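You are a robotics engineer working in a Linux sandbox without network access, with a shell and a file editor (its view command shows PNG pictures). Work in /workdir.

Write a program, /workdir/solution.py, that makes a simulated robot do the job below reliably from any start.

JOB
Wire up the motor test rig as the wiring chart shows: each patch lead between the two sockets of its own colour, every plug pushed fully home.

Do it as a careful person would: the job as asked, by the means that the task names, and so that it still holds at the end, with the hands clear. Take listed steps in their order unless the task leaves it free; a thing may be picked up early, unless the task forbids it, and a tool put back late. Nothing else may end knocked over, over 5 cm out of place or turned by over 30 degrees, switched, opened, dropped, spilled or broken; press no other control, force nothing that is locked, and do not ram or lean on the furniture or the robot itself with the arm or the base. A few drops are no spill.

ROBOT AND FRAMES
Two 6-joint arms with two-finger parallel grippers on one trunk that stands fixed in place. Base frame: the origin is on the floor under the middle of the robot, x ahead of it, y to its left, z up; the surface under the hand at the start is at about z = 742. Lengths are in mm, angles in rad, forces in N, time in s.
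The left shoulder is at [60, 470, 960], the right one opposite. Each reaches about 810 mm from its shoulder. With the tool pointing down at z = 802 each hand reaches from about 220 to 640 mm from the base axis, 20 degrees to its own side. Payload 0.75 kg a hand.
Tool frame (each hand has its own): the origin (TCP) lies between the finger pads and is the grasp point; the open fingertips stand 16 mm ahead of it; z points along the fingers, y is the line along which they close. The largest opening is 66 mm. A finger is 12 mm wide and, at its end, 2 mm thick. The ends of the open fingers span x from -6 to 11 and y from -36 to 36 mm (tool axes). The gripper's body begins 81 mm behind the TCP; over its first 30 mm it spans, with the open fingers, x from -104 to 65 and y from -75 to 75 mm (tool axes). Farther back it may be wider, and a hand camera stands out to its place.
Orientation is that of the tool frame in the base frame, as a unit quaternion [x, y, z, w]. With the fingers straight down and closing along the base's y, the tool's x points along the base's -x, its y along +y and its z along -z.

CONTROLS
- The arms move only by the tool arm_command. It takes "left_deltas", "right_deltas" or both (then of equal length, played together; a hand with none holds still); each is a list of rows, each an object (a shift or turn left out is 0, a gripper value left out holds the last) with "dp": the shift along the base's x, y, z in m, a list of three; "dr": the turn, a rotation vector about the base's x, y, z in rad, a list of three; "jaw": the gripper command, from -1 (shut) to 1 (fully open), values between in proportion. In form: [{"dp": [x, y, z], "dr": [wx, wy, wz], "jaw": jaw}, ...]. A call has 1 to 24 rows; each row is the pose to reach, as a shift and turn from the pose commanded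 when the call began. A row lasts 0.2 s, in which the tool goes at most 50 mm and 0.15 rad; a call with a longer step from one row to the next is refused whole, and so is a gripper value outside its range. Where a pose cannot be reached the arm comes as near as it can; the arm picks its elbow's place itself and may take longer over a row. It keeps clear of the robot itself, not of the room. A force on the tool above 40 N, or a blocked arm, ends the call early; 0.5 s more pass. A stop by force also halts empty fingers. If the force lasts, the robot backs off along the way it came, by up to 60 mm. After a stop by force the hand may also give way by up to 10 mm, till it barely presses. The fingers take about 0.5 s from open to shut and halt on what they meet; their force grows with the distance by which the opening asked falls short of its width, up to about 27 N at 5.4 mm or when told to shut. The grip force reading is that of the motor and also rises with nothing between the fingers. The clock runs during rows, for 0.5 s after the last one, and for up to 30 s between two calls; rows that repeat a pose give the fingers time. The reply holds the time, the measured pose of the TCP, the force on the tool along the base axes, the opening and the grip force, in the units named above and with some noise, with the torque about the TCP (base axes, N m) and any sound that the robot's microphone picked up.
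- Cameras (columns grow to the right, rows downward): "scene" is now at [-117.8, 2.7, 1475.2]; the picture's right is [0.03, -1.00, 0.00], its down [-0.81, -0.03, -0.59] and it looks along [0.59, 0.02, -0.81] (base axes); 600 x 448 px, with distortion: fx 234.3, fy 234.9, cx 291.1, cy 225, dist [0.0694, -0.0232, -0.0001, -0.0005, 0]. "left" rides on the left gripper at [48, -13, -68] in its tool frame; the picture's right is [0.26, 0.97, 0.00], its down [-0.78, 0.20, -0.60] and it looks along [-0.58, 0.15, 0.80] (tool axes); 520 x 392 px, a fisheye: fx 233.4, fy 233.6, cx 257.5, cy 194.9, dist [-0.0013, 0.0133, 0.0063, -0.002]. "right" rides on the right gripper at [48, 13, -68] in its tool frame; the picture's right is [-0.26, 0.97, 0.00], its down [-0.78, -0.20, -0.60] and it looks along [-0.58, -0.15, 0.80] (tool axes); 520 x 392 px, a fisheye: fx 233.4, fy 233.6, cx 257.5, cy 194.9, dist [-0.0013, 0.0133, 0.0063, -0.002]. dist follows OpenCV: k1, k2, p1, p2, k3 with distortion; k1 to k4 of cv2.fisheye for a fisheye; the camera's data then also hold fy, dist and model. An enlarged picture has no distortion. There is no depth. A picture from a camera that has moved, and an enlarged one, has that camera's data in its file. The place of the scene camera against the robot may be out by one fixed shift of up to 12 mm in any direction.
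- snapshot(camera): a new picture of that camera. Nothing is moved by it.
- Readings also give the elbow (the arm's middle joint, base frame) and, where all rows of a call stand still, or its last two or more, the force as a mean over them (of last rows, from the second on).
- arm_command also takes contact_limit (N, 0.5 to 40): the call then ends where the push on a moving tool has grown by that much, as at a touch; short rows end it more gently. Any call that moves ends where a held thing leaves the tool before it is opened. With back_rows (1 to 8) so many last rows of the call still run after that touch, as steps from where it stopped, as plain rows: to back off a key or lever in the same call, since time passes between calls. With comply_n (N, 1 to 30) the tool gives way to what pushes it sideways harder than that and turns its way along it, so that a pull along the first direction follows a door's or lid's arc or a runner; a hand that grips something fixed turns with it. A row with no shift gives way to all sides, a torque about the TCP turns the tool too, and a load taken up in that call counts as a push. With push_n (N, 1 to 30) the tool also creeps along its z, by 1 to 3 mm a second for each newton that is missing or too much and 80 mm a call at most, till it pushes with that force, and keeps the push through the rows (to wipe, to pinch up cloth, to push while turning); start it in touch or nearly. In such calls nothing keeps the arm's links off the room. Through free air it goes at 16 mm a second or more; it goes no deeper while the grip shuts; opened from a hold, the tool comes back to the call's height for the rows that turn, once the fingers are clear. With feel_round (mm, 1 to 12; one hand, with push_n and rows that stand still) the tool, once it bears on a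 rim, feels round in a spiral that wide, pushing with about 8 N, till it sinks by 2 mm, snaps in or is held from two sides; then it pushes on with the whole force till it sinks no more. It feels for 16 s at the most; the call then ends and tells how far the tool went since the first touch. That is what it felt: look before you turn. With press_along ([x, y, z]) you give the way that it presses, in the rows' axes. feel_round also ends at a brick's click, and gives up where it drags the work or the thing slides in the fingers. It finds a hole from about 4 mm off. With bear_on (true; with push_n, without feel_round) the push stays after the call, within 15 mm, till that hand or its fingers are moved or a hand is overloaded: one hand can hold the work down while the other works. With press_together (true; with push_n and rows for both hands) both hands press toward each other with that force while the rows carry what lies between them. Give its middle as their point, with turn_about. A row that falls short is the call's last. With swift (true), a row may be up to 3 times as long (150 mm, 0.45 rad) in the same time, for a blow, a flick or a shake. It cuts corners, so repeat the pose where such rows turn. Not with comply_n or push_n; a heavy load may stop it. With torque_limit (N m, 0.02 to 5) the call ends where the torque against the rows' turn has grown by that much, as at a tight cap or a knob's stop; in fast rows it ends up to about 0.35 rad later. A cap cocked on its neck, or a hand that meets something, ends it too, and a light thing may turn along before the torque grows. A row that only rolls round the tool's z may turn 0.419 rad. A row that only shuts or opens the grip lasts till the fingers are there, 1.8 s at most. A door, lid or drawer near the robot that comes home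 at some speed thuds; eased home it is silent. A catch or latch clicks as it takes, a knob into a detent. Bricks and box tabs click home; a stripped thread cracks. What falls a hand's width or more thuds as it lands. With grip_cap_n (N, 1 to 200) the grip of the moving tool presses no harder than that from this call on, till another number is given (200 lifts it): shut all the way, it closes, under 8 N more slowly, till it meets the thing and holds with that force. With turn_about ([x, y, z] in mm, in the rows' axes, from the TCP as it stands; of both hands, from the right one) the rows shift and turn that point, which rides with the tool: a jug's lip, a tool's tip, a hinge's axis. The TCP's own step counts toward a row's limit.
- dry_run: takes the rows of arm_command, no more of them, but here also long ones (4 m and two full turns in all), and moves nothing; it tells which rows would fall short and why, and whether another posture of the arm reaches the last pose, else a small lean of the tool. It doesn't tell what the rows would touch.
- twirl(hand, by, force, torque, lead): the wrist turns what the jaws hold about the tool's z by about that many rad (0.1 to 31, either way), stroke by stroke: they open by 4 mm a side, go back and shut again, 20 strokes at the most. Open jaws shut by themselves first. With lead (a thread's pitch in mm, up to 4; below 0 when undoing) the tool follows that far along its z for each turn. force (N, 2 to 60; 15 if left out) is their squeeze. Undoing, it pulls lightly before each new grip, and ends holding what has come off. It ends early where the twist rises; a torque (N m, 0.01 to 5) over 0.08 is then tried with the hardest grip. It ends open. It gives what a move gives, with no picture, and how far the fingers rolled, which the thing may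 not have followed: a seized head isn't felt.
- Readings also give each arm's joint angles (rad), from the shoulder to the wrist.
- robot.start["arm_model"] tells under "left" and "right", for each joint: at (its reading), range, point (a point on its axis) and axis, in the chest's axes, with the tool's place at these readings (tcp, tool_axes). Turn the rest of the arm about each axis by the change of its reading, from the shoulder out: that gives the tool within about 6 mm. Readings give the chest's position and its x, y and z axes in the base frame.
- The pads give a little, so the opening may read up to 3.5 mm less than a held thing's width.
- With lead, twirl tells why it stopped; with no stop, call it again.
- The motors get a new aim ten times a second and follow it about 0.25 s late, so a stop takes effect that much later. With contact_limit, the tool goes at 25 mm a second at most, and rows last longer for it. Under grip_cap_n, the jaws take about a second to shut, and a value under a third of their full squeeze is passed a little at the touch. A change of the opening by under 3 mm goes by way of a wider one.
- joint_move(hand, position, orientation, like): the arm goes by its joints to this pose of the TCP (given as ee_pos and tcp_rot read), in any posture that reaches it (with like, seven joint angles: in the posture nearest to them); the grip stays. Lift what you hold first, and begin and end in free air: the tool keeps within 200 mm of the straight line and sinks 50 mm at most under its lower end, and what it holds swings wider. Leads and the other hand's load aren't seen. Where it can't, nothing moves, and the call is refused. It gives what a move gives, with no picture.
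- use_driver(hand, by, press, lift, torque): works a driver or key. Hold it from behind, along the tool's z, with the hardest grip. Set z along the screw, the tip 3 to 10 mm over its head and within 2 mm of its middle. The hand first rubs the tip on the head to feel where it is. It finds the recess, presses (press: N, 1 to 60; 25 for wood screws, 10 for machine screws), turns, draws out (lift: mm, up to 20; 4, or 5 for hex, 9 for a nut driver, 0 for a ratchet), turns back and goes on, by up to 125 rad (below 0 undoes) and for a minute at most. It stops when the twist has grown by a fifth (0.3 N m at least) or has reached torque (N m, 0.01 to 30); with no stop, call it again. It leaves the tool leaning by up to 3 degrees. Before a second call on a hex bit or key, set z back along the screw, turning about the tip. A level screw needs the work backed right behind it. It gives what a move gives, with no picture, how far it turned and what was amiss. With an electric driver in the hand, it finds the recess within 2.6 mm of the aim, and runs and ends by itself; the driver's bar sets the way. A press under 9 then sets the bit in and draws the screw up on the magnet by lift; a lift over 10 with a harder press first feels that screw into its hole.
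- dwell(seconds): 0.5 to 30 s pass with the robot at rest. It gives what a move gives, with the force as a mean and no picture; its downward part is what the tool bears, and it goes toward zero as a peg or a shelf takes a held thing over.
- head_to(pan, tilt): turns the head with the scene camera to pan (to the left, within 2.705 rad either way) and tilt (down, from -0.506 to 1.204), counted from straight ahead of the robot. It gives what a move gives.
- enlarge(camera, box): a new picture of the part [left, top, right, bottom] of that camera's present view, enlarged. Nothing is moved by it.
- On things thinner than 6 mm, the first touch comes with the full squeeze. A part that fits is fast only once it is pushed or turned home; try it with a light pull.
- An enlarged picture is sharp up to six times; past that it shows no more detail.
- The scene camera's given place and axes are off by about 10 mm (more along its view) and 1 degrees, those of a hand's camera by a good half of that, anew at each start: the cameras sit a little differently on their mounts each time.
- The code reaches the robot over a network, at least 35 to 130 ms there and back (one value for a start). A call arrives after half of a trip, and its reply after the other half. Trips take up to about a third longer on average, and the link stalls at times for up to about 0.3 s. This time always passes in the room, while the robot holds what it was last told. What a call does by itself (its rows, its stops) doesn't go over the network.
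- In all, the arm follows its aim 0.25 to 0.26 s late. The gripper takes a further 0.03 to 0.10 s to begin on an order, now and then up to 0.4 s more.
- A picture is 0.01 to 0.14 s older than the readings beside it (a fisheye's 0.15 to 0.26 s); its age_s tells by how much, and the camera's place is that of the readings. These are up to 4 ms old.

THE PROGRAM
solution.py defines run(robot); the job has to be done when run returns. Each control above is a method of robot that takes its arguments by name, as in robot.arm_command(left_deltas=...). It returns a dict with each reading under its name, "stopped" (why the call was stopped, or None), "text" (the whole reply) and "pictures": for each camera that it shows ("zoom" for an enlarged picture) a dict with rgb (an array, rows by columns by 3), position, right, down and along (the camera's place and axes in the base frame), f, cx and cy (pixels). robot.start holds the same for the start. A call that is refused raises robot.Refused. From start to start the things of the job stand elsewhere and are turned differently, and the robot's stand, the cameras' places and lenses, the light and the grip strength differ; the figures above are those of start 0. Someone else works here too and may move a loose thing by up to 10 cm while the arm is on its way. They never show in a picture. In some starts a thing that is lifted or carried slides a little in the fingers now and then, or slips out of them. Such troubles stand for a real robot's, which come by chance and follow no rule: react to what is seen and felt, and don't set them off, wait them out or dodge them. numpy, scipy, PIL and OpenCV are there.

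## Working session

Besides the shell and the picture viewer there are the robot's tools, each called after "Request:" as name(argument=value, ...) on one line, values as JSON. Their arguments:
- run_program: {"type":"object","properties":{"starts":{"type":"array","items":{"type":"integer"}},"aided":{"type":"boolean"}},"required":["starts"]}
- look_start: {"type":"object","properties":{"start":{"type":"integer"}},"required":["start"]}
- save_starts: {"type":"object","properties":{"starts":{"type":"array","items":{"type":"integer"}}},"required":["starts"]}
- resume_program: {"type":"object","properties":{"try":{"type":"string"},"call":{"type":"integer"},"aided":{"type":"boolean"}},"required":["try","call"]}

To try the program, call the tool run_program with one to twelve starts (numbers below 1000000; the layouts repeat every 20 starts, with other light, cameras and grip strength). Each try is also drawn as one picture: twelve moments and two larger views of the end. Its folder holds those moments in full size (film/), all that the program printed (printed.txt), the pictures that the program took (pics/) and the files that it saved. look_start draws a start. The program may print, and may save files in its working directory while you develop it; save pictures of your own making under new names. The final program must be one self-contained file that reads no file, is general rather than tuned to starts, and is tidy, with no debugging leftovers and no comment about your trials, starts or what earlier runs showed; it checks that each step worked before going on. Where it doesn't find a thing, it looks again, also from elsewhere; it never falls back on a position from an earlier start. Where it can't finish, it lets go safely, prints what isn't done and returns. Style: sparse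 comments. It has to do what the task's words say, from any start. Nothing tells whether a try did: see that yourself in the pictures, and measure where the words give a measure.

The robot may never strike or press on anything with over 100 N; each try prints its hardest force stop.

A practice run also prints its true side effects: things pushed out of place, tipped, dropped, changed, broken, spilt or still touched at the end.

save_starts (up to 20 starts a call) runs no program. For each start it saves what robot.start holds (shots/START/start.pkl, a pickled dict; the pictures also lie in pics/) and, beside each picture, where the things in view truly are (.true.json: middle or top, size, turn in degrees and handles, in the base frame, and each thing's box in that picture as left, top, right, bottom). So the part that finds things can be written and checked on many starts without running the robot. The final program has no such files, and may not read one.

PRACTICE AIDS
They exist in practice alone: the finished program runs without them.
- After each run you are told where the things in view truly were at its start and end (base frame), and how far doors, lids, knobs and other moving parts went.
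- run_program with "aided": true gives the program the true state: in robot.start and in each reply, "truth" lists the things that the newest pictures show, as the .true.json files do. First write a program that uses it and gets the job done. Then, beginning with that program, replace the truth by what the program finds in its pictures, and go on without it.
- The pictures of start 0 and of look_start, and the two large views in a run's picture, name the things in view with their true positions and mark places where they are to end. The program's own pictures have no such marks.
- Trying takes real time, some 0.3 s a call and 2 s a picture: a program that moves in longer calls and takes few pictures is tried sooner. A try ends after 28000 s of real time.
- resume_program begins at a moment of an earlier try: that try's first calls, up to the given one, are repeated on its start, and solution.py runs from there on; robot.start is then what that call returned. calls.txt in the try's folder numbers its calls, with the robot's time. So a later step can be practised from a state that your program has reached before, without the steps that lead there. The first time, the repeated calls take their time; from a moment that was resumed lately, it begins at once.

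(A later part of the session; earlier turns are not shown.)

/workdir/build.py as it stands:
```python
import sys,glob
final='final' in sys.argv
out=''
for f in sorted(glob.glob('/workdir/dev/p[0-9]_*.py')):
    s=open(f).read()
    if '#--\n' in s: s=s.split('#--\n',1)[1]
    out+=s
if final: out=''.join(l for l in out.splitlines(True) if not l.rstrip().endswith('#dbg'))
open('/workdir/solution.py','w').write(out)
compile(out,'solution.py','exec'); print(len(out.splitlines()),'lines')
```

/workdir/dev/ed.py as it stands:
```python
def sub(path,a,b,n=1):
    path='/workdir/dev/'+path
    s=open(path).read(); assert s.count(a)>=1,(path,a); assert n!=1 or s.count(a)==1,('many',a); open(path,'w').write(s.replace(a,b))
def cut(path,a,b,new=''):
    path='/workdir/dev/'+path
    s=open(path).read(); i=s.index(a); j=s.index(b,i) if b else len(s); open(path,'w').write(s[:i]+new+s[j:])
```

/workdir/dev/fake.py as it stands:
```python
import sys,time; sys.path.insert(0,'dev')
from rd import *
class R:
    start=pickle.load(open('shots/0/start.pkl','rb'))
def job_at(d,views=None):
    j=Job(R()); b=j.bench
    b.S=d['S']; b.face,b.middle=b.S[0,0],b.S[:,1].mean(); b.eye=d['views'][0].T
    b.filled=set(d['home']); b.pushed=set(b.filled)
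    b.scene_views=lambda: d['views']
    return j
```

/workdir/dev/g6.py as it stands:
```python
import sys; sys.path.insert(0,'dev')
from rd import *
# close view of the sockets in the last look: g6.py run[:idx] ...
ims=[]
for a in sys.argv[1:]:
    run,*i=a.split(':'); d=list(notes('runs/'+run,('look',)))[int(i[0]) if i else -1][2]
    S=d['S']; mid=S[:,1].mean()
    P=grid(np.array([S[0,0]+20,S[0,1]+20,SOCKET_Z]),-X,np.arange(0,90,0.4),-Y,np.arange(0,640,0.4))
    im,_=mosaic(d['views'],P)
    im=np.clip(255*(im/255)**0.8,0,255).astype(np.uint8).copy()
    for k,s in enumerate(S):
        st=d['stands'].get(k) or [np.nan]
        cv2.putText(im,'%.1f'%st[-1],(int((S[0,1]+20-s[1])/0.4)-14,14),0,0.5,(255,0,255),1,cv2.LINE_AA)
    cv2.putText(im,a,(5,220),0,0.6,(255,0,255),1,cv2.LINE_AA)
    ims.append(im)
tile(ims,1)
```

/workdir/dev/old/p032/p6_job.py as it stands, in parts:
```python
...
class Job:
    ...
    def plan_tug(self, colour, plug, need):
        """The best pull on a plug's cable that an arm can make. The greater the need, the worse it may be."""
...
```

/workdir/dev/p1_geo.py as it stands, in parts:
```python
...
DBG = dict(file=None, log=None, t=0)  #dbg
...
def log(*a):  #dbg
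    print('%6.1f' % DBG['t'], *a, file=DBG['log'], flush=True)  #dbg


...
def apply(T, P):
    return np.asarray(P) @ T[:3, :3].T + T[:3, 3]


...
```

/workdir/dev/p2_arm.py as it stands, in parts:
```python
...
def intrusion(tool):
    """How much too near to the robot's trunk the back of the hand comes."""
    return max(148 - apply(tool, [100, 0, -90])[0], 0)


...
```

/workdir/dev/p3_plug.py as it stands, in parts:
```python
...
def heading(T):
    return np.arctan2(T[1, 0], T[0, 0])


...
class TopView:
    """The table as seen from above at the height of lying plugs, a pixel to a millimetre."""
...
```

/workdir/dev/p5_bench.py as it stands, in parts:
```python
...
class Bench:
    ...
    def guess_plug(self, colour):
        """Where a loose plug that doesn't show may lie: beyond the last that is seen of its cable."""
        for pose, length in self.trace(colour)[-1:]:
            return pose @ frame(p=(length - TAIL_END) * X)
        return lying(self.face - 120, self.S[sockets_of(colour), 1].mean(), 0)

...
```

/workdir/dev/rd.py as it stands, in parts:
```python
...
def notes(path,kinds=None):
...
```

```bash
cd /workdir && python3 - <<'E'
import sys; sys.path.insert(0,'dev')
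from ed import *
sub('p2_arm.py',"""    return max(148 - apply(tool, [100, 0, -90])[0], 0)""","""    return max(148 - apply(tool, [[100, 0, -90], [15, 0, -205]])[:, 0].min(), 0)""")
E
python3 build.py; cat > dev/n9.py <<'E'
import sys,re,time; sys.path.insert(0,'dev'); 
if sys.argv[1]=='old': sys.path.insert(0,'dev/old/p032')
import p6_job
from fake import *
import glob
DBG['log']=open('/dev/null','w')
out={}
for run in sorted(glob.glob('runs/032_*')):
    looks={round(t,1):d for k,t,d in notes(run,('look',))}
    for l in open(run+'/log.txt'):
        m=re.match(r'\s*([\d.]+) == tug (\w+) (\d+) .*plug \[\s*(\S+)\s+(\S+?)\s*\] to',l)
        if not m or float(m[1]) not in looks: continue
        d=looks[float(m[1])]; j=job_at(d); b=j.bench
        b.top=TopView(d['views'],(200,b.middle-520),(640,b.middle+520)); b.loose=d['loose']
        c=m[2]; xy=np.array([float(m[4]),float(m[5])])
        P=[p for p in b.loose[c] if np.linalg.norm(p[:2,3]-xy)<3] or [b.guess_plug(c)]
        t=time.time(); plan=j.plan_tug(c,P[0],int(m[3]))
        out[run[9:],m[1]]=(c,m[3],DBG['tugcost'],None if plan is None else (plan[1][:2,3].round(),round(np.degrees(heading(plan[1]))),plan[2],plan[3][:2].round()),time.time()-t)
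pickle.dump(out,open('dev/n9_%s.pkl'%sys.argv[1],'wb'))
E
python3 dev/n9.py old & python3 dev/n9.py new; wait; python3 - <<'E'
import pickle,numpy as np
a,b=(pickle.load(open('/workdir/dev/n9_%s.pkl'%s,'rb')) for s in ('old','new'))
print(len(a),sum(v[4] for v in a.values()),sum(v[4] for v in b.values()))
for k in a:
    if abs(a[k][2]-b[k][2])>0.02: print(k,a[k][:2],'%.2f %.2f'%(a[k][2],b[k][2]),a[k][3],b[k][3])
E
```

```text
1559 lines
75 48.42967176437378 54.02626824378967
('start102', '55.6') ('green', '0') 1.13 1.04 (array([411., 317.]), -156, 22, array([-130.,    0.])) (array([418., 320.]), 24, 30, array([-130.,    0.]))
('start102', '313.5') ('orange', '0') 1.18 1.21 (array([375., -26.]), 8, 22, array([-92.,  38.])) (array([391., -23.]), 17, 30, array([-92.,  38.]))
('start5025', '513.9') ('orange', '0') 1.34 1.39 (array([370., -52.]), 10, 22, array([-92.,  38.])) (array([393., -47.]), 10, 30, array([-92.,  38.]))
('start5126', '1135.2') ('orange', '8') 2.04 2.01 (array([ 412., -118.]), -1, 22, array([-120.,  -50.])) (array([ 420., -118.]), -1, 30, array([-120.,  -50.]))
('start5126', '1154.5') ('orange', '9') 1.65 1.63 (array([ 417., -118.]), -4, 22, array([-130.,    0.])) (array([ 425., -118.]), -4, 30, array([-130.,    0.]))
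('start5126', '1174.0') ('orange', '10') 1.87 1.72 (array([ 426., -116.]), -13, 22, array([-130.,    0.])) (array([ 426., -116.]), -13, 30, array([-130.,    0.]))
('start5126', '1193.0') ('orange', '11') 1.86 1.82 (array([ 418., -113.]), -13, 22, array([-130.,    0.])) (array([ 426., -115.]), -13, 30, array([-130.,    0.]))
('start5144', '55.2') ('yellow', '0') 1.05 1.10 (array([322., -17.]), 6, 15, array([-65., -27.])) (array([298., -19.]), -174, 15, array([-70.,   0.]))
('start5144', '689.4') ('blue', '1') 2.47 3.04 (array([ 305., -262.]), 26, 8, array([-70.,   0.])) (array([ 305., -262.]), 26, 8, array([-50., 120.]))
('start58', '210.0') ('yellow', '0') 1.46 1.61 (array([382.,   2.]), -10, 22, array([-100.,    0.])) (array([382.,   2.]), -10, 15, array([-100.,    0.]))
('start58', '451.5') ('green', '1') 2.43 2.53 (array([389., 243.]), -18, 8, array([-130.,    0.])) (array([389., 243.]), -18, 8, array([-120.,   50.]))
```

```bash
cd /workdir && python3 build.py && diff <(cat dev/old/p032/p[0-9]_*.py) <(cat dev/p[0-9]_*.py); ls runs | tail -3; tail -15 solution.py
```

```text
1559 lines
305c305,308
< TRUNK = 198  # a low wrist has to keep this far ahead of the base axis
---
> 
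> def intrusion(tool):
>     """How much too near to the robot's trunk the back of the hand comes."""
>     return max(148 - apply(tool, [[100, 0, -90], [15, 0, -205]])[:, 0].min(), 0)
385,386c388
<         x, _, z = apply(goal, self.wrist)
<         if max((abs(reach - 394) - 194) / 150, abs(q[4] - 1.15) - 0.9, q[3] - 2.3, q[5] - 2.8) > leeway or (x < TRUNK and z < 960):
---
>         if max((abs(reach - 394) - 194) / 150, abs(q[4] - 1.15) - 0.9, q[3] - 2.3, q[5] - 2.8) > leeway:
658,659c660,661
<         score += sign * np.median(near - far, 1)
<     return outs[score.argmax()] if score.max() > 0.55 else None
---
>         score += np.tanh(sign * np.median(near - far, 1) / 0.45)  # no single edge is enough: it may be a cable's
>     return outs[score.argmax()] if score.max() > 1.1 else None
754,755c756,757
<         for goal in goals:
<             path += self.line(path[-1], self.to_read(goal), speed, np.abs(load - self.load)[:3].max() / 6)
---
>         for goal in map(self.to_read, goals):
>             path += self.line(path[-1], shifted(goal, intrusion(goal) * X), speed, np.abs(load - self.load)[:3].max() / 6)
1044c1046,1047
< SEARCH = [(-0.3, 0.7), (-0.3, 0.7), (0.7, 0.3), (-1.3, 1.2), (0.4, 1.8), (-0.6, -0.6), (1.4, -0.4), (-1.9, 0)]  # outward, upward
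---
> # Where the pin is aimed against the middle of a socket, and how the aim is varied after a miss: outward and upward.
> AIM, SEARCH = (-0.3, 0.7), np.array([(0, 0), (0, 0), (-0.3, -1.3), (-1, 0.5), (1, -0.4), (0.7, 1.1), (1.7, -1.1), (-1.6, -0.7)])
1129c1132,1133
<         return cost if cost < np.inf and self.bench.clear(tool, OPEN, 6) else np.inf
---
>         free = cost < np.inf and self.bench.clear(tool, OPEN, 6) and not intrusion(arm.to_read(backed(tool, 15), 1))
>         return cost if free else np.inf
1246c1250
<         out[0, 3] = min(out[0, 3], self.bench.face - 85) + max(TRUNK - 15 - apply(out, arm.wrist)[0], 0)
---
>         out[0, 3] = min(out[0, 3], self.bench.face - 85)
1305c1309
<         for attempt, (dy, dz) in enumerate(SEARCH):
---
>         for attempt, change in enumerate(SEARCH):
1324a1329
>             dy, dz = AIM + change * (2 if found is None else 1)
032_start5126
032_start5144
032_start58


def run(robot):
    DBG['file'], DBG['log'] = open('notes.pkl', 'wb'), open('log.txt', 'w')  #dbg
    job = Job(robot)
    try:
        undone = job.work()
    except robot.Refused as refusal:
        undone = [f'the rest of the wiring: {refusal}']
        with suppress(robot.Refused):
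            for arm in job.arms:
                arm.start_afresh()
                job.release(arm)
            job.park()
    print('Not done: ' + '; '.join(undone) if undone else 'All nine leads are plugged in.')
```

Request:
run_program(starts=[103,104,105,106,107,108,109,110,111,112,113,114])

```text
start 103: the program ran to its end; ended at 867 s after 537 calls; force stops 0; side effects: none; picture: runs/033_start103/film.png
truly, at the start (base frame, mm): red patch lead middle [269.0, 55.0, 744.0]; red plug middle [371.0, 107.0, 748.0], turned -74.0 degrees; red plug middle [383.0, 67.0, 748.0], turned -74.0 degrees; black patch lead middle [336.0, 223.0, 744.0]; black plug middle [431.0, 287.0, 748.0], turned -66.0 degrees; black plug middle [448.0, 248.0, 748.0], turned -66.0 degrees; yellow patch lead middle [321.0, -60.0, 744.0]; yellow plug middle [435.0, -65.0, 748.0], turned -103.0 degrees; yellow plug middle [425.0, -106.0, 748.0], turned -103.0 degrees; green patch lead middle [286.0, 186.0, 746.0]; green plug middle [401.0, 204.0, 748.0], turned -92.0 degrees; green plug middle [395.0, 162.0, 748.0], turned -89.0 degrees; white patch lead middle [350.0, 17.0, 744.0]; white plug middle [466.0, 19.0, 748.0], turned -116.0 degrees; white plug middle [448.0, -19.0, 748.0], turned -116.0 degrees; blue patch lead middle [277.0, -235.0, 744.0]
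truly, at the end (base frame, mm): red patch lead middle [410.0, 121.0, 765.0]; red plug middle [508.0, 220.0, 784.0], turned -90.0 degrees; red plug middle [508.0, 20.0, 784.0], turned -91.0 degrees; black patch lead middle [427.0, 90.0, 769.0]; black plug middle [508.0, -10.0, 784.0], turned -91.0 degrees; black plug middle [508.0, 190.0, 784.0], turned -90.0 degrees; yellow patch lead middle [403.0, 34.0, 766.0]; yellow plug middle [508.0, 105.0, 784.0], turned -90.0 degrees; yellow plug middle [508.0, -40.0, 784.0], turned -89.0 degrees; green patch lead middle [430.0, 32.0, 768.0]; green plug middle [508.0, -70.0, 784.0], turned -91.0 degrees; green plug middle [508.0, 135.0, 784.0], turned -90.0 degrees; white patch lead middle [408.0, -17.0, 764.0]; white plug middle [508.0, 75.0, 784.0], turned -90.0 degrees; white plug middle [508.0, -100.0, 784.0], turned -89.0 degrees; blue patch lead middle [404.0, -215.0, 764.0]
All nine leads are plugged in.

start 104: the program ran to its end; ended at 1313 s after 774 calls; force stops 1, the hardest at 40 N; side effects: none; picture: runs/033_start104/film.png
truly, at the start (base frame, mm): red patch lead middle [285.0, 149.0, 745.0]; red plug middle [397.0, 168.0, 748.0], turned -92.0 degrees; red plug middle [397.0, 125.0, 748.0], turned -91.0 degrees; black patch lead middle [331.0, 383.0, 744.0]; black plug middle [445.0, 383.0, 748.0], turned -101.0 degrees; black plug middle [437.0, 341.0, 748.0], turned -101.0 degrees; yellow patch lead middle [307.0, -30.0, 744.0]; yellow plug middle [417.0, 3.0, 748.0], turned -84.0 degrees; yellow plug middle [421.0, -39.0, 748.0], turned -84.0 degrees; green patch lead middle [319.0, 213.0, 744.0]; green plug middle [429.0, 246.0, 748.0], turned -84.0 degrees; green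 plug middle [433.0, 204.0, 748.0], turned -84.0 degrees; white patch lead middle [358.0, 120.0, 744.0]; white plug middle [470.0, 145.0, 748.0], turned -88.0 degrees; white plug middle [471.0, 103.0, 748.0], turned -88.0 degrees; blue patch lead middle [276.0, -242.0, 744.0]
truly, at the end (base frame, mm): red patch lead middle [410.0, 170.0, 764.0]; red plug middle [508.0, 270.0, 784.0], turned -90.0 degrees; red plug middle [508.0, 70.0, 784.0], turned -90.0 degrees; black patch lead middle [427.0, 140.0, 768.0]; black plug middle [508.0, 40.0, 784.0], turned -91.0 degrees; black plug middle [508.0, 240.0, 784.0], turned -90.0 degrees; yellow patch lead middle [402.0, 84.0, 766.0]; yellow plug middle [508.0, 155.0, 784.0], turned -90.0 degrees; yellow plug middle [508.0, 10.0, 784.0], turned -91.0 degrees; green patch lead middle [429.0, 82.0, 767.0]; green plug middle [508.0, -20.0, 784.0], turned -91.0 degrees; green plug middle [508.0, 185.0, 784.0], turned -90.0 degrees; white patch lead middle [407.0, 36.0, 763.0]; white plug middle [508.0, 125.0, 784.0], turned -90.0 degrees; white plug middle [508.0, -50.0, 784.0], turned -90.0 degrees; blue patch lead middle [402.0, -166.0, 769.0]
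All nine leads are plugged in.

start 105: the program ran to its end; ended at 853 s after 528 calls; force stops 0; side effects: none; picture: runs/033_start105/film.png
truly, at the start (base frame, mm): red patch lead middle [342.0, 259.0, 744.0]; red plug middle [456.0, 265.0, 748.0], turned -98.0 degrees; red plug middle [451.0, 223.0, 748.0], turned -98.0 degrees; black patch lead middle [331.0, 488.0, 744.0]; black plug middle [436.0, 444.0, 748.0], turned -123.0 degrees; black plug middle [413.0, 408.0, 748.0], turned -123.0 degrees; yellow patch lead middle [361.0, 78.0, 744.0]; yellow plug middle [472.0, 105.0, 748.0], turned -87.0 degrees; yellow plug middle [474.0, 63.0, 748.0], turned -87.0 degrees; green patch lead middle [275.0, 344.0, 744.0]; green plug middle [390.0, 350.0, 748.0], turned -98.0 degrees; green plug middle [384.0, 308.0, 748.0], turned -98.0 degrees; white patch lead middle [283.0, 143.0, 744.0]; white plug middle [391.0, 179.0, 748.0], turned -82.0 degrees; white plug middle [397.0, 137.0, 748.0], turned -82.0 degrees; blue patch lead middle [283.0, -135.0, 744.0]
truly, at the end (base frame, mm): red patch lead middle [411.0, 268.0, 762.0]; red plug middle [508.0, 370.0, 784.0], turned -90.0 degrees; red plug middle [508.0, 170.0, 784.0], turned -90.0 degrees; black patch lead middle [433.0, 237.0, 772.0]; black plug middle [508.0, 340.0, 784.0], turned -90.0 degrees; black plug middle [508.0, 140.0, 784.0], turned -91.0 degrees; yellow patch lead middle [420.0, 176.0, 766.0]; yellow plug middle [508.0, 110.0, 784.0], turned -90.0 degrees; yellow plug middle [508.0, 255.0, 784.0], turned -90.0 degrees; green patch lead middle [434.0, 178.0, 772.0]; green plug middle [508.0, 285.0, 784.0], turned -90.0 degrees; green plug middle [508.0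, 80.0, 784.0], turned -90.0 degrees; white patch lead middle [405.0, 142.0, 771.0]; white plug middle [508.0, 225.0, 784.0], turned -91.0 degrees; white plug middle [508.0, 50.0, 784.0], turned -90.0 degrees; blue patch lead middle [403.0, -66.0, 764.0]
All nine leads are plugged in.

start 106: the program ran to its end; ended at 1214 s after 746 calls; force stops 0; side effects: none; picture: runs/033_start106/film.png
truly, at the start (base frame, mm): red patch lead middle [279.0, 121.0, 744.0]; red plug middle [392.0, 104.0, 748.0], turned -110.0 degrees; red plug middle [378.0, 64.0, 748.0], turned -110.0 degrees; black patch lead middle [441.0, 283.0, 744.0]; black plug middle [546.0, 329.0, 748.0], turned -77.0 degrees; black plug middle [555.0, 288.0, 748.0], turned -77.0 degrees; yellow patch lead middle [338.0, -139.0, 745.0]; yellow plug middle [426.0, -67.0, 748.0], turned -65.0 degrees; yellow plug middle [448.0, -103.0, 748.0], turned -61.0 degrees; green patch lead middle [350.0, 234.0, 744.0]; green plug middle [458.0, 195.0, 748.0], turned -121.0 degrees; green plug middle [436.0, 158.0, 748.0], turned -121.0 degrees; white patch lead middle [356.0, -16.0, 744.0]; white plug middle [465.0, 19.0, 748.0], turned -83.0 degrees; white plug middle [471.0, -23.0, 748.0], turned -83.0 degrees; blue patch lead middle [292.0, -203.0, 746.0]
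truly, at the end (base frame, mm): red patch lead middle [410.0, 121.0, 765.0]; red plug middle [508.0, 220.0, 784.0], turned -90.0 degrees; red plug middle [508.0, 20.0, 784.0], turned -91.0 degrees; black patch lead middle [436.0, 76.0, 773.0]; black plug middle [508.0, 190.0, 784.0], turned -90.0 degrees; black plug middle [508.0, -10.0, 784.0], turned -91.0 degrees; yellow patch lead middle [430.0, -13.0, 780.0]; yellow plug middle [508.0, 105.0, 784.0], turned -89.0 degrees; yellow plug middle [508.0, -40.0, 784.0], turned -90.0 degrees; green patch lead middle [429.0, 32.0, 765.0]; green plug middle [508.0, -70.0, 784.0], turned -90.0 degrees; green plug middle [508.0, 135.0, 784.0], turned -90.0 degrees; white patch lead middle [408.0, -16.0, 761.0]; white plug middle [508.0, 75.0, 784.0], turned -90.0 degrees; white plug middle [508.0, -100.0, 784.0], turned -90.0 degrees; blue patch lead middle [449.0, -170.0, 780.0]
All nine leads are plugged in.

start 107: the program ran to its end; ended at 881 s after 540 calls; force stops 0; side effects: none; picture: runs/033_start107/film.png
truly, at the start (base frame, mm): red patch lead middle [347.0, 153.0, 744.0]; red plug middle [461.0, 160.0, 748.0], turned -97.0 degrees; red plug middle [456.0, 119.0, 748.0], turned -97.0 degrees; black patch lead middle [366.0, 286.0, 744.0]; black plug middle [454.0, 357.0, 748.0], turned -67.0 degrees; black plug middle [476.0, 320.0, 748.0], turned -61.0 degrees; yellow patch lead middle [294.0, -7.0, 744.0]; yellow plug middle [408.0, 4.0, 748.0], turned -95.0 degrees; yellow plug middle [404.0, -38.0, 748.0], turned -95.0 degrees; green patch lead middle [295.0, 254.0, 745.0]; green plug middle [407.0, 248.0, 748.0], turned -104.0 degrees; green plug middle [400.0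, 205.0, 748.0], turned -105.0 degrees; white patch lead middle [307.0, 62.0, 744.0]; white plug middle [419.0, 88.0, 748.0], turned -87.0 degrees; white plug middle [421.0, 46.0, 748.0], turned -87.0 degrees; blue patch lead middle [288.0, -235.0, 744.0]
truly, at the end (base frame, mm): red patch lead middle [411.0, 170.0, 763.0]; red plug middle [508.0, 270.0, 784.0], turned -90.0 degrees; red plug middle [508.0, 70.0, 784.0], turned -90.0 degrees; black patch lead middle [427.0, 141.0, 769.0]; black plug middle [508.0, 40.0, 784.0], turned -91.0 degrees; black plug middle [508.0, 240.0, 784.0], turned -90.0 degrees; yellow patch lead middle [403.0, 83.0, 763.0]; yellow plug middle [508.0, 155.0, 784.0], turned -90.0 degrees; yellow plug middle [508.0, 10.0, 784.0], turned -91.0 degrees; green patch lead middle [426.0, 83.0, 775.0]; green plug middle [508.0, -20.0, 784.0], turned -91.0 degrees; green plug middle [508.0, 185.0, 784.0], turned -90.0 degrees; white patch lead middle [406.0, 40.0, 768.0]; white plug middle [508.0, 125.0, 784.0], turned -91.0 degrees; white plug middle [508.0, -50.0, 784.0], turned -90.0 degrees; blue patch lead middle [403.0, -168.0, 764.0]
All nine leads are plugged in.

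start 108: the program ran to its end; ended at 1669 s after 953 calls; force stops 1, the hardest at 40 N; side effects: none; picture: runs/033_start108/film.png
truly, at the start (base frame, mm): red patch lead middle [259.0, 1.0, 745.0]; red plug middle [355.0, 57.0, 748.0], turned -73.0 degrees; red plug middle [372.0, 26.0, 751.0], turned -67.0 degrees; black patch lead middle [434.0, 214.0, 744.0]; black plug middle [512.0, 296.0, 748.0], turned -52.0 degrees; black plug middle [539.0, 263.0, 748.0], turned -52.0 degrees; yellow patch lead middle [334.0, -136.0, 745.0]; yellow plug middle [445.0, -101.0, 748.0], turned -85.0 degrees; yellow plug middle [446.0, -142.0, 748.0], turned -82.0 degrees; green patch lead middle [323.0, 122.0, 744.0]; green plug middle [431.0, 158.0, 748.0], turned -82.0 degrees; green plug middle [437.0, 117.0, 748.0], turned -82.0 degrees; white patch lead middle [339.0, 25.0, 745.0]; white plug middle [451.0, 5.0, 748.0], turned -107.0 degrees; white plug middle [439.0, -27.0, 748.0], turned -112.0 degrees; blue patch lead middle [316.0, -286.0, 744.0]
truly, at the end (base frame, mm): red patch lead middle [430.0, 94.0, 772.0]; red plug middle [508.0, -30.0, 784.0], turned -91.0 degrees; red plug middle [508.0, 170.0, 784.0], turned -90.0 degrees; black patch lead middle [443.0, 25.0, 770.0]; black plug middle [508.0, 140.0, 784.0], turned -90.0 degrees; black plug middle [508.0, -60.0, 784.0], turned -90.0 degrees; yellow patch lead middle [477.0, -43.0, 792.0]; yellow plug middle [508.0, -91.0, 784.0], turned -86.0 degrees; green patch lead middle [475.0, -43.0, 773.0]; green plug middle [508.0, -120.0, 784.0], turned -90.0 degrees; green plug middle [508.0, 85.0, 784.0], turned -90.0 degrees; white patch lead middle [407.0, -66.0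, 762.0]; white plug middle [508.0, 25.0, 784.0], turned -90.0 degrees; white plug middle [508.0, -150.0, 784.0], turned -90.0 degrees; blue patch lead middle [403.0, -267.0, 763.0]; blue plug middle [508.0, -195.0, 784.0], turned -90.0 degrees
All nine leads are plugged in.

start 109: the program ran to its end; ended at 878 s after 518 calls; force stops 0; side effects: none; picture: runs/033_start109/film.png
truly, at the start (base frame, mm): red patch lead middle [275.0, 76.0, 744.0]; red plug middle [390.0, 74.0, 748.0], turned -102.0 degrees; red plug middle [381.0, 33.0, 748.0], turned -101.0 degrees; black patch lead middle [334.0, 246.0, 744.0]; black plug middle [448.0, 241.0, 748.0], turned -103.0 degrees; black plug middle [439.0, 200.0, 748.0], turned -103.0 degrees; yellow patch lead middle [289.0, -167.0, 744.0]; yellow plug middle [389.0, -111.0, 748.0], turned -71.0 degrees; yellow plug middle [402.0, -150.0, 748.0], turned -71.0 degrees; green patch lead middle [257.0, 135.0, 744.0]; green plug middle [370.0, 152.0, 748.0], turned -92.0 degrees; green plug middle [369.0, 110.0, 748.0], turned -92.0 degrees; white patch lead middle [361.0, 3.0, 744.0]; white plug middle [474.0, 22.0, 748.0], turned -91.0 degrees; white plug middle [473.0, -20.0, 748.0], turned -91.0 degrees; blue patch lead middle [339.0, -276.0, 745.0]
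truly, at the end (base frame, mm): red patch lead middle [411.0, 71.0, 763.0]; red plug middle [508.0, 170.0, 784.0], turned -90.0 degrees; red plug middle [508.0, -30.0, 784.0], turned -91.0 degrees; black patch lead middle [428.0, 40.0, 767.0]; black plug middle [508.0, -60.0, 784.0], turned -91.0 degrees; black plug middle [508.0, 140.0, 784.0], turned -90.0 degrees; yellow patch lead middle [411.0, -21.0, 774.0]; yellow plug middle [508.0, -90.0, 784.0], turned -90.0 degrees; yellow plug middle [508.0, 55.0, 784.0], turned -90.0 degrees; green patch lead middle [424.0, -15.0, 772.0]; green plug middle [508.0, -120.0, 784.0], turned -90.0 degrees; green plug middle [508.0, 85.0, 784.0], turned -90.0 degrees; white patch lead middle [408.0, -64.0, 762.0]; white plug middle [508.0, 25.0, 784.0], turned -89.0 degrees; white plug middle [508.0, -150.0, 784.0], turned -90.0 degrees; blue patch lead middle [403.0, -266.0, 764.0]
All nine leads are plugged in.

start 110: the program ran to its end; ended at 949 s after 565 calls; force stops 0; side effects: none; picture: runs/033_start110/film.png
truly, at the start (base frame, mm): red patch lead middle [344.0, 176.0, 744.0]; red plug middle [456.0, 201.0, 748.0], turned -88.0 degrees; red plug middle [457.0, 159.0, 748.0], turned -88.0 degrees; black patch lead middle [464.0, 397.0, 744.0]; black plug middle [572.0, 433.0, 748.0], turned -82.0 degrees; black plug middle [578.0, 391.0, 748.0], turned -82.0 degrees; yellow patch lead middle [353.0, -4.0, 744.0]; yellow plug middle [459.0, 36.0, 748.0], turned -80.0 degrees; yellow plug middle [467.0, -5.0, 748.0], turned -80.0 degrees; green patch lead middle [281.0, 339.0, 744.0]; green plug middle [392.0, 310.0, 748.0], turned -115.0 degrees; green plug middle [374.0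, 272.0, 748.0], turned -115.0 degrees; white patch lead middle [355.0, 113.0, 744.0]; white plug middle [470.0, 116.0, 748.0], turned -99.0 degrees; white plug middle [463.0, 75.0, 748.0], turned -99.0 degrees; blue patch lead middle [322.0, -182.0, 744.0]
truly, at the end (base frame, mm): red patch lead middle [413.0, 218.0, 759.0]; red plug middle [508.0, 320.0, 784.0], turned -89.0 degrees; red plug middle [508.0, 120.0, 784.0], turned -90.0 degrees; black patch lead middle [436.0, 185.0, 769.0]; black plug middle [508.0, 290.0, 784.0], turned -90.0 degrees; black plug middle [508.0, 90.0, 784.0], turned -91.0 degrees; yellow patch lead middle [405.0, 120.0, 765.0]; yellow plug middle [508.0, 205.0, 784.0], turned -90.0 degrees; yellow plug middle [508.0, 60.0, 784.0], turned -90.0 degrees; green patch lead middle [420.0, 135.0, 773.0]; green plug middle [508.0, 31.0, 784.0], turned -91.0 degrees; green plug middle [508.0, 235.0, 784.0], turned -90.0 degrees; white patch lead middle [406.0, 88.0, 766.0]; white plug middle [508.0, 175.0, 784.0], turned -90.0 degrees; white plug middle [508.0, 0.0, 784.0], turned -91.0 degrees; blue patch lead middle [403.0, -118.0, 764.0]
All nine leads are plugged in.

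start 111: the program ran to its end; ended at 952 s after 560 calls; force stops 0; side effects: none; picture: runs/033_start111/film.png
truly, at the start (base frame, mm): red patch lead middle [301.0, 225.0, 744.0]; red plug middle [415.0, 211.0, 748.0], turned -108.0 degrees; red plug middle [402.0, 171.0, 748.0], turned -108.0 degrees; black patch lead middle [284.0, 435.0, 744.0]; black plug middle [397.0, 420.0, 748.0], turned -108.0 degrees; black plug middle [384.0, 380.0, 748.0], turned -108.0 degrees; yellow patch lead middle [319.0, 25.0, 744.0]; yellow plug middle [430.0, 53.0, 748.0], turned -87.0 degrees; yellow plug middle [433.0, 11.0, 748.0], turned -87.0 degrees; green patch lead middle [325.0, 315.0, 744.0]; green plug middle [439.0, 306.0, 748.0], turned -105.0 degrees; green plug middle [429.0, 265.0, 748.0], turned -105.0 degrees; white patch lead middle [331.0, 107.0, 744.0]; white plug middle [443.0, 128.0, 748.0], turned -90.0 degrees; white plug middle [443.0, 86.0, 748.0], turned -90.0 degrees; blue patch lead middle [312.0, -144.0, 744.0]
truly, at the end (base frame, mm): red patch lead middle [411.0, 221.0, 765.0]; red plug middle [508.0, 320.0, 784.0], turned -90.0 degrees; red plug middle [508.0, 120.0, 784.0], turned -90.0 degrees; black patch lead middle [431.0, 190.0, 768.0]; black plug middle [508.0, 90.0, 784.0], turned -91.0 degrees; black plug middle [508.0, 290.0, 784.0], turned -90.0 degrees; yellow patch lead middle [403.0, 134.0, 765.0]; yellow plug middle [508.0, 205.0, 784.0], turned -90.0 degrees; yellow plug middle [508.0, 60.0, 784.0], turned -91.0 degrees; green patch lead middle [429.0, 133.0, 768.0]; green plug middle [508.0, 30.0, 784.0], turned -91.0 degrees; green plug middle [508.0, 235.0, 784.0], turned -90.0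 degrees; white patch lead middle [406.0, 88.0, 764.0]; white plug middle [508.0, 175.0, 784.0], turned -90.0 degrees; white plug middle [508.0, 0.0, 784.0], turned -91.0 degrees; blue patch lead middle [403.0, -118.0, 764.0]
All nine leads are plugged in.

start 112: the program ran to its end; ended at 1004 s after 617 calls; force stops 0; side effects: none; picture: runs/033_start112/film.png
truly, at the start (base frame, mm): red patch lead middle [363.0, 201.0, 744.0]; red plug middle [475.0, 223.0, 748.0], turned -90.0 degrees; red plug middle [475.0, 180.0, 748.0], turned -90.0 degrees; black patch lead middle [408.0, 462.0, 744.0]; black plug middle [521.0, 449.0, 748.0], turned -107.0 degrees; black plug middle [509.0, 409.0, 748.0], turned -107.0 degrees; yellow patch lead middle [341.0, 0.0, 744.0]; yellow plug middle [449.0, 38.0, 748.0], turned -81.0 degrees; yellow plug middle [455.0, -3.0, 748.0], turned -81.0 degrees; green patch lead middle [362.0, 347.0, 744.0]; green plug middle [476.0, 354.0, 748.0], turned -97.0 degrees; green plug middle [471.0, 312.0, 748.0], turned -97.0 degrees; white patch lead middle [303.0, 66.0, 744.0]; white plug middle [405.0, 120.0, 748.0], turned -73.0 degrees; white plug middle [417.0, 79.0, 748.0], turned -73.0 degrees; blue patch lead middle [279.0, -130.0, 746.0]
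truly, at the end (base frame, mm): red patch lead middle [411.0, 221.0, 763.0]; red plug middle [508.0, 320.0, 784.0], turned -90.0 degrees; red plug middle [508.0, 120.0, 784.0], turned -90.0 degrees; black patch lead middle [427.0, 190.0, 768.0]; black plug middle [508.0, 90.0, 784.0], turned -91.0 degrees; black plug middle [508.0, 290.0, 784.0], turned -90.0 degrees; yellow patch lead middle [403.0, 130.0, 763.0]; yellow plug middle [508.0, 205.0, 784.0], turned -90.0 degrees; yellow plug middle [508.0, 60.0, 784.0], turned -91.0 degrees; green patch lead middle [424.0, 133.0, 776.0]; green plug middle [508.0, 30.0, 784.0], turned -91.0 degrees; green plug middle [508.0, 235.0, 784.0], turned -90.0 degrees; white patch lead middle [405.0, 91.0, 768.0]; white plug middle [508.0, 175.0, 784.0], turned -90.0 degrees; white plug middle [508.0, 0.0, 784.0], turned -91.0 degrees; blue patch lead middle [404.0, -115.0, 764.0]
All nine leads are plugged in.

start 113: the program ran to its end; ended at 838 s after 529 calls; force stops 0; side effects: none; picture: runs/033_start113/film.png
truly, at the start (base frame, mm): red patch lead middle [274.0, 81.0, 744.0]; red plug middle [385.0, 108.0, 748.0], turned -87.0 degrees; red plug middle [387.0, 67.0, 748.0], turned -87.0 degrees; black patch lead middle [322.0, 296.0, 744.0]; black plug middle [435.0, 283.0, 748.0], turned -107.0 degrees; black plug middle [423.0, 243.0, 748.0], turned -107.0 degrees; yellow patch lead middle [300.0, -66.0, 744.0]; yellow plug middle [412.0, -43.0, 748.0], turned -89.0 degrees; yellow plug middle [412.0, -85.0, 748.0], turned -89.0 degrees; green patch lead middle [360.0, 191.0, 744.0]; green plug middle [474.0, 197.0, 748.0], turned -98.0 degrees; green plug middle [468.0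, 155.0, 748.0], turned -98.0 degrees; white patch lead middle [352.0, 36.0, 744.0]; white plug middle [463.0, 62.0, 748.0], turned -87.0 degrees; white plug middle [465.0, 20.0, 748.0], turned -87.0 degrees; blue patch lead middle [349.0, -257.0, 744.0]
truly, at the end (base frame, mm): red patch lead middle [411.0, 121.0, 764.0]; red plug middle [508.0, 220.0, 784.0], turned -90.0 degrees; red plug middle [508.0, 20.0, 784.0], turned -91.0 degrees; black patch lead middle [427.0, 90.0, 768.0]; black plug middle [508.0, -10.0, 784.0], turned -91.0 degrees; black plug middle [508.0, 190.0, 784.0], turned -90.0 degrees; yellow patch lead middle [416.0, 34.0, 770.0]; yellow plug middle [508.0, -40.0, 784.0], turned -90.0 degrees; yellow plug middle [508.0, 105.0, 784.0], turned -90.0 degrees; green patch lead middle [428.0, 33.0, 766.0]; green plug middle [508.0, -70.0, 784.0], turned -91.0 degrees; green plug middle [508.0, 135.0, 784.0], turned -90.0 degrees; white patch lead middle [407.0, -12.0, 763.0]; white plug middle [508.0, 75.0, 784.0], turned -90.0 degrees; white plug middle [508.0, -100.0, 784.0], turned -90.0 degrees; blue patch lead middle [404.0, -218.0, 763.0]
All nine leads are plugged in.

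start 114: the program ran to its end; ended at 963 s after 566 calls; force stops 0; side effects: none; picture: runs/033_start114/film.png
truly, at the start (base frame, mm): red patch lead middle [299.0, 111.0, 744.0]; red plug middle [413.0, 112.0, 748.0], turned -101.0 degrees; red plug middle [405.0, 70.0, 748.0], turned -101.0 degrees; black patch lead middle [366.0, 302.0, 744.0]; black plug middle [473.0, 342.0, 748.0], turned -80.0 degrees; black plug middle [480.0, 300.0, 748.0], turned -80.0 degrees; yellow patch lead middle [317.0, -130.0, 744.0]; yellow plug middle [410.0, -64.0, 748.0], turned -65.0 degrees; yellow plug middle [428.0, -103.0, 748.0], turned -65.0 degrees; green patch lead middle [319.0, 218.0, 744.0]; green plug middle [434.0, 222.0, 748.0], turned -99.0 degrees; green plug middle [427.0, 181.0, 748.0], turned -99.0 degrees; white patch lead middle [279.0, -2.0, 744.0]; white plug middle [390.0, 28.0, 748.0], turned -85.0 degrees; white plug middle [393.0, -14.0, 748.0], turned -85.0 degrees; blue patch lead middle [354.0, -264.0, 744.0]
truly, at the end (base frame, mm): red patch lead middle [411.0, 120.0, 763.0]; red plug middle [508.0, 220.0, 784.0], turned -90.0 degrees; red plug middle [508.0, 20.0, 784.0], turned -90.0 degrees; black patch lead middle [426.0, 90.0, 767.0]; black plug middle [508.0, -10.0, 784.0], turned -91.0 degrees; black plug middle [508.0, 190.0, 784.0], turned -90.0 degrees; yellow patch lead middle [414.0, 31.0, 772.0]; yellow plug middle [508.0, -40.0, 784.0], turned -90.0 degrees; yellow plug middle [508.0, 105.0, 784.0], turned -90.0 degrees; green patch lead middle [425.0, 35.0, 771.0]; green plug middle [508.0, -70.0, 784.0], turned -91.0 degrees; green plug middle [508.0, 135.0, 784.0], turned -90.0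 degrees; white patch lead middle [406.0, -13.0, 764.0]; white plug middle [508.0, 75.0, 784.0], turned -90.0 degrees; white plug middle [508.0, -100.0, 784.0], turned -90.0 degrees; blue patch lead middle [403.0, -218.0, 763.0]
All nine leads are plugged in.
```

```bash
cd /workdir && cp solution.py dev/old/solution_033.py && python3 dev/g6.py 033_start103 033_start104 033_start105 033_start106 033_start107 033_start108 && cp view/b.png view/c1.png && python3 dev/g6.py 033_start109 033_start110 033_start111 033_start112 033_start113 033_start114 && cp view/b.png view/c2.png && python3 dev/f2.py runs/033_start104 runs/033_start108 runs/033_start106 | cut -c1-240; grep -hE "STOP|SHORT" runs/033_*/log.txt | cut -c8-110 | sed 's/[0-9]\+/N/g' | sort | uniq -c
```

```text
runs/033_start104 36 steps, 14 clean
   59.4 == tug yellow 0 [368. -2.] [-65. -27.] left 30 plug [421. 4.] to [354. -13.] tz1.8 [tug grip 2.1 tip z 1.7] [tugged 2.1 [-64.09 -25.89 5.02] [-]
   133.3 white L9 t38 c2.6 (496 100 14) hv0.95
   149.9 white L9 t38 c5.1 (496 100 14) hv0.96
   166.5 == tug white 4 [428. 87.] [-130. 0.] left 30 plug [496. 100.] to [367. 90.] tz1.6 [tug grip 1.8 tip z 1.8] [tugged 1.8 [-129.52 -0.46 5.59] [ ]
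   241.5 == tug red 0 [318. 64.] [-92. 92.] left 15 plug [419. 74.] to [315. 108.] tz1.9 [tug grip 1.8 tip z 1.8] [tugged 1.8 [-90.91 90.1 5.48] [ 3.]
   322.2 green L8 t30 c2.1 (435 249 17) hv0.95 tz2.1 |0.91 STOP:blocked OK16
   603.6 == tug orange 0 [ 348. -158.] [-120. 50.] right 30 plug [ 472. -178.] to [ 347. -146.] tz1.3 [tug grip 1.8 tip z 1.3] [tugged 1.8 [-122.93 51.48 7.86] [ ]
   640.7 == tug brown 0 [ 381. -333.] [-130. 0.] right 22 plug [ 474. -342.] to [ 344. -336.] tz0.6 [tug grip 1.8 tip z 0.6] [tugged 1.8 [-130.31 0.58 6.15] [ 4]
   752.7 == tug blue 1 [ 312. -248.] [-50. 120.] right 8 plug [ 393. -221.] to [ 326. -184.] tz0.4 [tug grip 2.4 tip z 0.5] [tugged 2.4 [-50.03 122.66 5.86] [-]
   781.8 blue R14 t30 c0.8 (342 -156 -17) hv0.87 [HELD BACK [ -0.29 -4.75 -11.6 ] Tr] tz9.7
   798.8 orange R12 t30 c1.2 (358 -116 -12) hv0.93 tz1.3 |0.90 OK17 [no tug blue 1]
   835.4 blue R10 t30 c1.2 (353 -145 -14) hv0.78 tz0.8 |0.98 OK17 [no tug orange 1]
   873.0 orange R15 t22 c3.6 (402 -221 -66) hv0.88 [HELD BACK [ -4.11 -3.09 -11.8 ] Tr] tz4.2 GAP10.5
   897.5 == tug orange 1 [ 387. -161.] [-120. 50.] right 30 plug [ 411. -209.] to [ 314. -137.] tz1.4 [tug grip 1.8 tip z 1.4] [tugged 1.5 [-118.67 51.34 6.42] [ ]
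   930.3 == tug blue 4 [327. -41.] [15. 37.] left 30 plug [ 259. -169.] to [ 277. -133.] tz1.6 [tug grip 1.8 tip z 1.5] [tugged 1.8 [15.87 33.46 6.82] [ 4.]
   959.6 orange L15 t38 c12.3 (287 -165 -110) hv0.79 tz2.5 [no seat] [put down (array([ 365. , -116.22])]
   1036.5 == tug blue 5 [341. -53.] [70. 0.] left 22 plug [ 283. -135.] to [ 324. -103.] tz1.4 [tug grip 2.1 tip z 1.9] [tugged 1.8 [69.8 -2.01 6.14] [-8.7]
   1066.7 == tug blue 6 [394. -44.] [-92. 92.] right 30 plug [ 345. -122.] to [334. -38.] tz1.3 [tug grip 1.8 tip z 2.3] [tugged 1.8 [-92.04 90.45 5.34] [-2]
   1096.9 blue L14 t30 c10.8 (283 -70 -129) hv0.95 tz2.4 [no seat] [put down (array([365. , -76.22]), ]
   1133.1 brown R11 t30 c1.8 (345 -342 -7) hv0.95 tz0.6 STOP:force |0.98 d2(3 -0) |0.98 OK17
   1259.1 == again 10 0.3000000000000016 0.0 right tz33.8 STOP:blocked d16(0 0)
   1285.0 == again 13 0.9000000000000021 0.0 right tz36.4 d19(0 1)
runs/033_start108 45 steps, 14 clean
   58.9 == tug yellow 0 [ 350. -103.] [-120. 50.] right 30 plug [459. -94.] to [337. -78.] tz0.4 [tug grip 2.0 tip z 0.4] [tugged 1.9 [-120.76 49.59 3.62] [ ]
   143.5 white R9 t30 c0.3 (494 -36 -4) hv0.81 tz-0.1 |0.87 d6(-0 1) |0.84 x-0 z-0 p+4 OK17 [no tug red 0]
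   196.7 green L2 t30 c0.8 (451 124 8) hv0.90 tz0.9 |0.95 OK16 [no tug red 0]
   236.2 green L8 t30 c10.8 (448 168 24) hv0.90 tz0.8 [no seat] [put down (array([330. , 9.91]), np] [no tug red 0]
   265.8 green R8 t22 c0.9 (329 25 58) hv0.93 tz-0.5 |0.82 OK18 [no tug red 1]
   307.1 red R5 t30 c0.6 (403 19 77) hv0.81 [covered]
   322.5 == tug red 3 [356. -66.] [-120. 50.] left 30 plug [391. 20.] to [328. -3.] tz1.1 [tug grip 2.8 tip z 1.7] [HELD BACK [-16.42 -0.39 -8.89] Tru] [tugged 3.2 [-0.87 7.41 14.8 ] [ 10] [no tug red 1]
   352.9 red R5 t30 c3.5 (407 18 76) hv0.86 [covered]
   368.4 == tug red 5 [391. -58.] [ 37. -15.] left 30 plug [407. 18.] to [409. 2.] tz1.0 [tug grip 1.6 tip z 1.1] [tugged 1.6 [ 38.25 -17.43 7.68] [-]
   435.6 == tug black 4 [415. 112.] [-120. 50.] left 30 plug [491. 200.] to [410. 174.] tz0.2 [tug grip 1.6 tip z 0.4] [tugged 1.6 [-117.23 51.41 7.04] [ ]
   543.9 yellow L3 t30 c1.7 (394 -106 -49) hv0.72 [covered]
   559.5 == tug yellow 3 [343. -47.] [-71. 71.] right 30 plug [ 394. -106.] to [326. -32.] tz-0.3 [tug grip 1.6 tip z 0.2] [tugged 1.5 [-68.46 72.58 6.28] [-3] [search yellow 317.763332423506 -59]
   606.8 == tug yellow 6 [324. -5.] [27. 65.] right 30 plug [318. -59.] to [335. 7.] tz-0.4 [tug grip 1.5 tip z 0.6] [tugged 1.5 [27.69 63.62 5.25] [-5.] [search yellow 352.3917618830916 -2]
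   646.3 == tug yellow 7 [356. 19.] [-49. 49.] left 30 plug [352. -23.] to [329. 33.] tz0.4 [tug grip 1.4 tip z 1.9] [tugged 1.4 [-47.5 46.45 4.95] [ 4.]
   987.0 yellow R3 t30 c11.2 (369 -224 -105) hv0.82 tz-0.5 [no seat] [put down (array([330. , 69.91]), n] [HELD BACK [-15.77 11.67 2.14] Fals]
   1021.4 yellow L3 t30 c1.6 (336 22 -169) hv0.77 tz1.3 [HELD BACK [ 8.49 12.88 -6.86] Fals] [lost 10.0] [put down (array([330. , 69.91]), n] STOP:force [HELD BACK [-13.08 8.65 -6.06] Fals] [HELD BACK [ 10.98 -17.56 17.28] Fa]
   1066.6 yellow L3 t22 c0.9 (383 9 -65) hv0.90 tz-0.1 |0.91 d-0(-2 1) [HELD BACK [ -8.85 -11.27 0.41] Fal] [lost 10.0] [put down (array([330. , 69.91]), n] [HELD BACK [-13.41 10.88 -15.59] Fa] [HELD BACK [-7.74 0.26 -6.43] True] [HELD BACK
   1112.7 == tug yellow 9 [390. 42.] [-92. 38.] left 15 plug [390. 9.] to [326. 64.] [HELD BACK [-3.39 4.92 -9.76] True] tz3.7 [tug grip 1.9 tip z 4.6] [HELD BACK [-10.13 12.45 -11.91] Tr] [tugged 1.9 [-66.85 19.54 17.85] [ ]
   1141.2 yellow L3 t30 c1.6 (355 -14 29) hv0.93 tz2.5 dr0.77 x+9 z-3 p+0 |0.82 d-1(-2 -1) |0.85 OK17
   1192.7 == tug red 1 [343. -80.] [-92. -92.] right 8 plug [424. 32.] to [342. -68.] tz-1.5 [tug grip 2.6 tip z -1.4] [tugged 2.6 [-86.34 -88.75 10.37] []
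   1223.9 == tug red 1 [ 300. -135.] [-70. 0.] right 30 plug [371. -90.] to [ 311. -113.] tz-0.6 [tug grip 1.8 tip z -0.6] [tugged 1.6 [-70.69 1.89 4.89] [ 2.]
   1260.3 red R5 t38 c2.5 (329 -52 73) hv0.93 tz0.1 |0.85 d3(2 0) |0.88 d4(1 0) |0.83 STOP:blocked d17(-0 -0) dr0.62 x-2 z+3 p-4
   1331.6 == again 5 2.4000000000000035 0.2896394880319576 right tz36.4 OK15 [search red 394.7619734315077 -96.4]
   1364.6 == tug red 4 [350. -26.] [-50. 120.] right 30 plug [395. -96.] to [336. 19.] tz-0.8 [tug grip 2.0 tip z -0.3] [tugged 2.0 [-50.56 119.93 5.33] [-]
   1432.1 == again 5 2.4000000000000035 0.2896394880319576 right tz34.7 STOP:blocked d15(1 0)
   1461.3 == again 5 2.2000000000000033 0.2896394880319576 right tz33.9 [put down (array([330. , 9.91]), np]
   1526.2 == again 7 1.3000000000000025 0.0 right tz33.7 STOP:blocked d16(1 -0)
   1556.3 == again 8 0.800000000000002 0.0 right tz34.7 d16(0 1)
   1584.7 == again 9 1.0000000000000022 0.0 right tz35.8 d19(-1 1)
   1611.4 == again 12 1.3000000000000025 0.3 right tz32.9 d16(0 -0)
   1639.9 == again 14 0.700000000000002 0.6 right tz33.8 d17(-0 1)
runs/033_start106 35 steps, 16 clean
   60.6 == tug yellow 0 [ 355. -106.] [-70. 0.] right 22 plug [440. -67.] to [376. -86.] tz1.4 [tug grip 2.0 tip z 1.6] [tugged 2.0 [-70.7 -0.8 4.83] [ 1.3]
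   89.3 == tug yellow 0 [ 421. -125.] [-100. 0.] right 15 plug [ 461. -103.] to [ 367. -121.] tz0.9 [tug grip 2.0 tip z 1.0] [tugged 2.0 [-98.67 2.85 5.98] [ 3.]
   157.6 white L4 t30 c1.5 (479 21 23) hv0.97 tz0.7 |0.95 d0(-3 -0) |0.93 OK16
   206.3 == tug red 0 [305. 146.] [-70. 0.] left 30 plug [406. 106.] to [342. 124.] tz-0.9 [tug grip 1.8 tip z -1.6] [tugged 1.8 [-69.95 0.51 6.68] [ 3.]
   280.6 green L8 t30 c3.3 (476 199 4) hv0.97 tz-0.9 |0.93 STOP:blocked d14(0 0) dr0.65 x-1 z+2 p-2
   318.8 == again 8 5.300000000000006 0.0 right tz36.5 GAP10.5 OK16
   382.1 == tug black 4 [441. 149.] [-130. 0.] left 30 plug [501. 241.] to [414. 188.] tz-0.8 [tug grip 1.8 tip z -1.1] [tugged 1.8 [-129.18 0.18 7.53] [ 3]
   527.2 yellow R7 t22 c2.4 (359 -77 45) hv0.95 [HELD BACK [ -3.62 -5.2 -13.15] Tru] tz11.3
   584.3 == tug yellow 1 [336. -35.] [-65. -27.] left 30 plug [425. 12.] to [362. -19.] tz-0.6 [tug grip 1.8 tip z -0.2] [tugged 1.8 [-64.53 -28.79 7.19] [ ] [search yellow 356.63127706043394 -]
   626.6 == tug yellow 5 [291. -37.] [-37. -15.] left 30 plug [357. -5.] to [320. -22.] tz-1.9 [tug grip 2.2 tip z -1.8] [tugged 2.2 [-36.25 -15.87 5.03] [ ]
   794.7 == tug orange 4 [ 485. -150.] [-71. 71.] right 30 plug [ 516. -184.] to [ 446. -112.] tz0.4 [tug grip 2.0 tip z 1.7] [tugged 1.8 [-69.18 70.39 5.8 ] [-4]
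   822.0 == tug orange 1 [384. -90.] [-92. -38.] right 15 plug [490. -79.] to [ 394. -100.] tz0.4 [tug grip 1.5 tip z 0.4] [tugged 1.5 [-91.03 -36.88 7.48] [ ]
   849.0 == tug orange 1 [328. -98.] [-28. -28.] right 15 plug [436. -84.] to [403. -93.] tz0.9 [tug grip 1.8 tip z 1.0] [tugged 1.8 [-28.89 -28.05 8.36] [ ]
   906.9 == tug blue 1 [ 365. -112.] [-49. 49.] right 30 plug [ 382. -212.] to [ 360. -154.] [HELD BACK [-2.44 -1.7 -8.61] True] tz3.1 [tug grip 0.0 tip z 3.7] [tugged 0.0 [1.9 3.12 3.7 ] [-3.22 ]
   932.3 == tug blue 1 [356. -90.] [-49. 49.] right 30 plug [ 391. -202.] to [ 363. -143.] tz1.5 [tug grip 1.5 tip z 2.0] [tugged 1.5 [-49.73 49. 7.43] [-3. ]
   1002.1 == tug blue 4 [ 423. -129.] [-71. 71.] right 15 plug [ 401. -169.] to [377. -97.] tz2.1 [tug grip 0.0 tip z 2.6] [tugged 0.0 [2.83 3.56 2.57] [-3.73]
   1064.5 == tug brown 4 [ 461. -471.] [-120. 50.] right 8 plug [ 570. -470.] to [ 447. -448.] tz-0.4 [tug grip 2.5 tip z -0.5] [tugged 2.5 [-118.93 49.54 8.13] [ ]
   1158.8 == again 12 0.700000000000002 0.0 right tz34.2 d16(0 0)
   1186.5 == again 14 0.4000000000000017 0.41913738046614024 right tz34.3 d16(0 0)
      5 STOP stopped in row N (left hand): the arm was blocked; the commanded pose is now the measured one
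      1 STOP stopped in row N (left hand): the force on the tool passed its limit at N N (the readings are fr
      4 STOP stopped in row N (right hand): the arm was blocked; the commanded pose is now the measured one
      1 STOP stopped in row N (right hand): the force on the tool passed its limit at N N (the readings are fr
```

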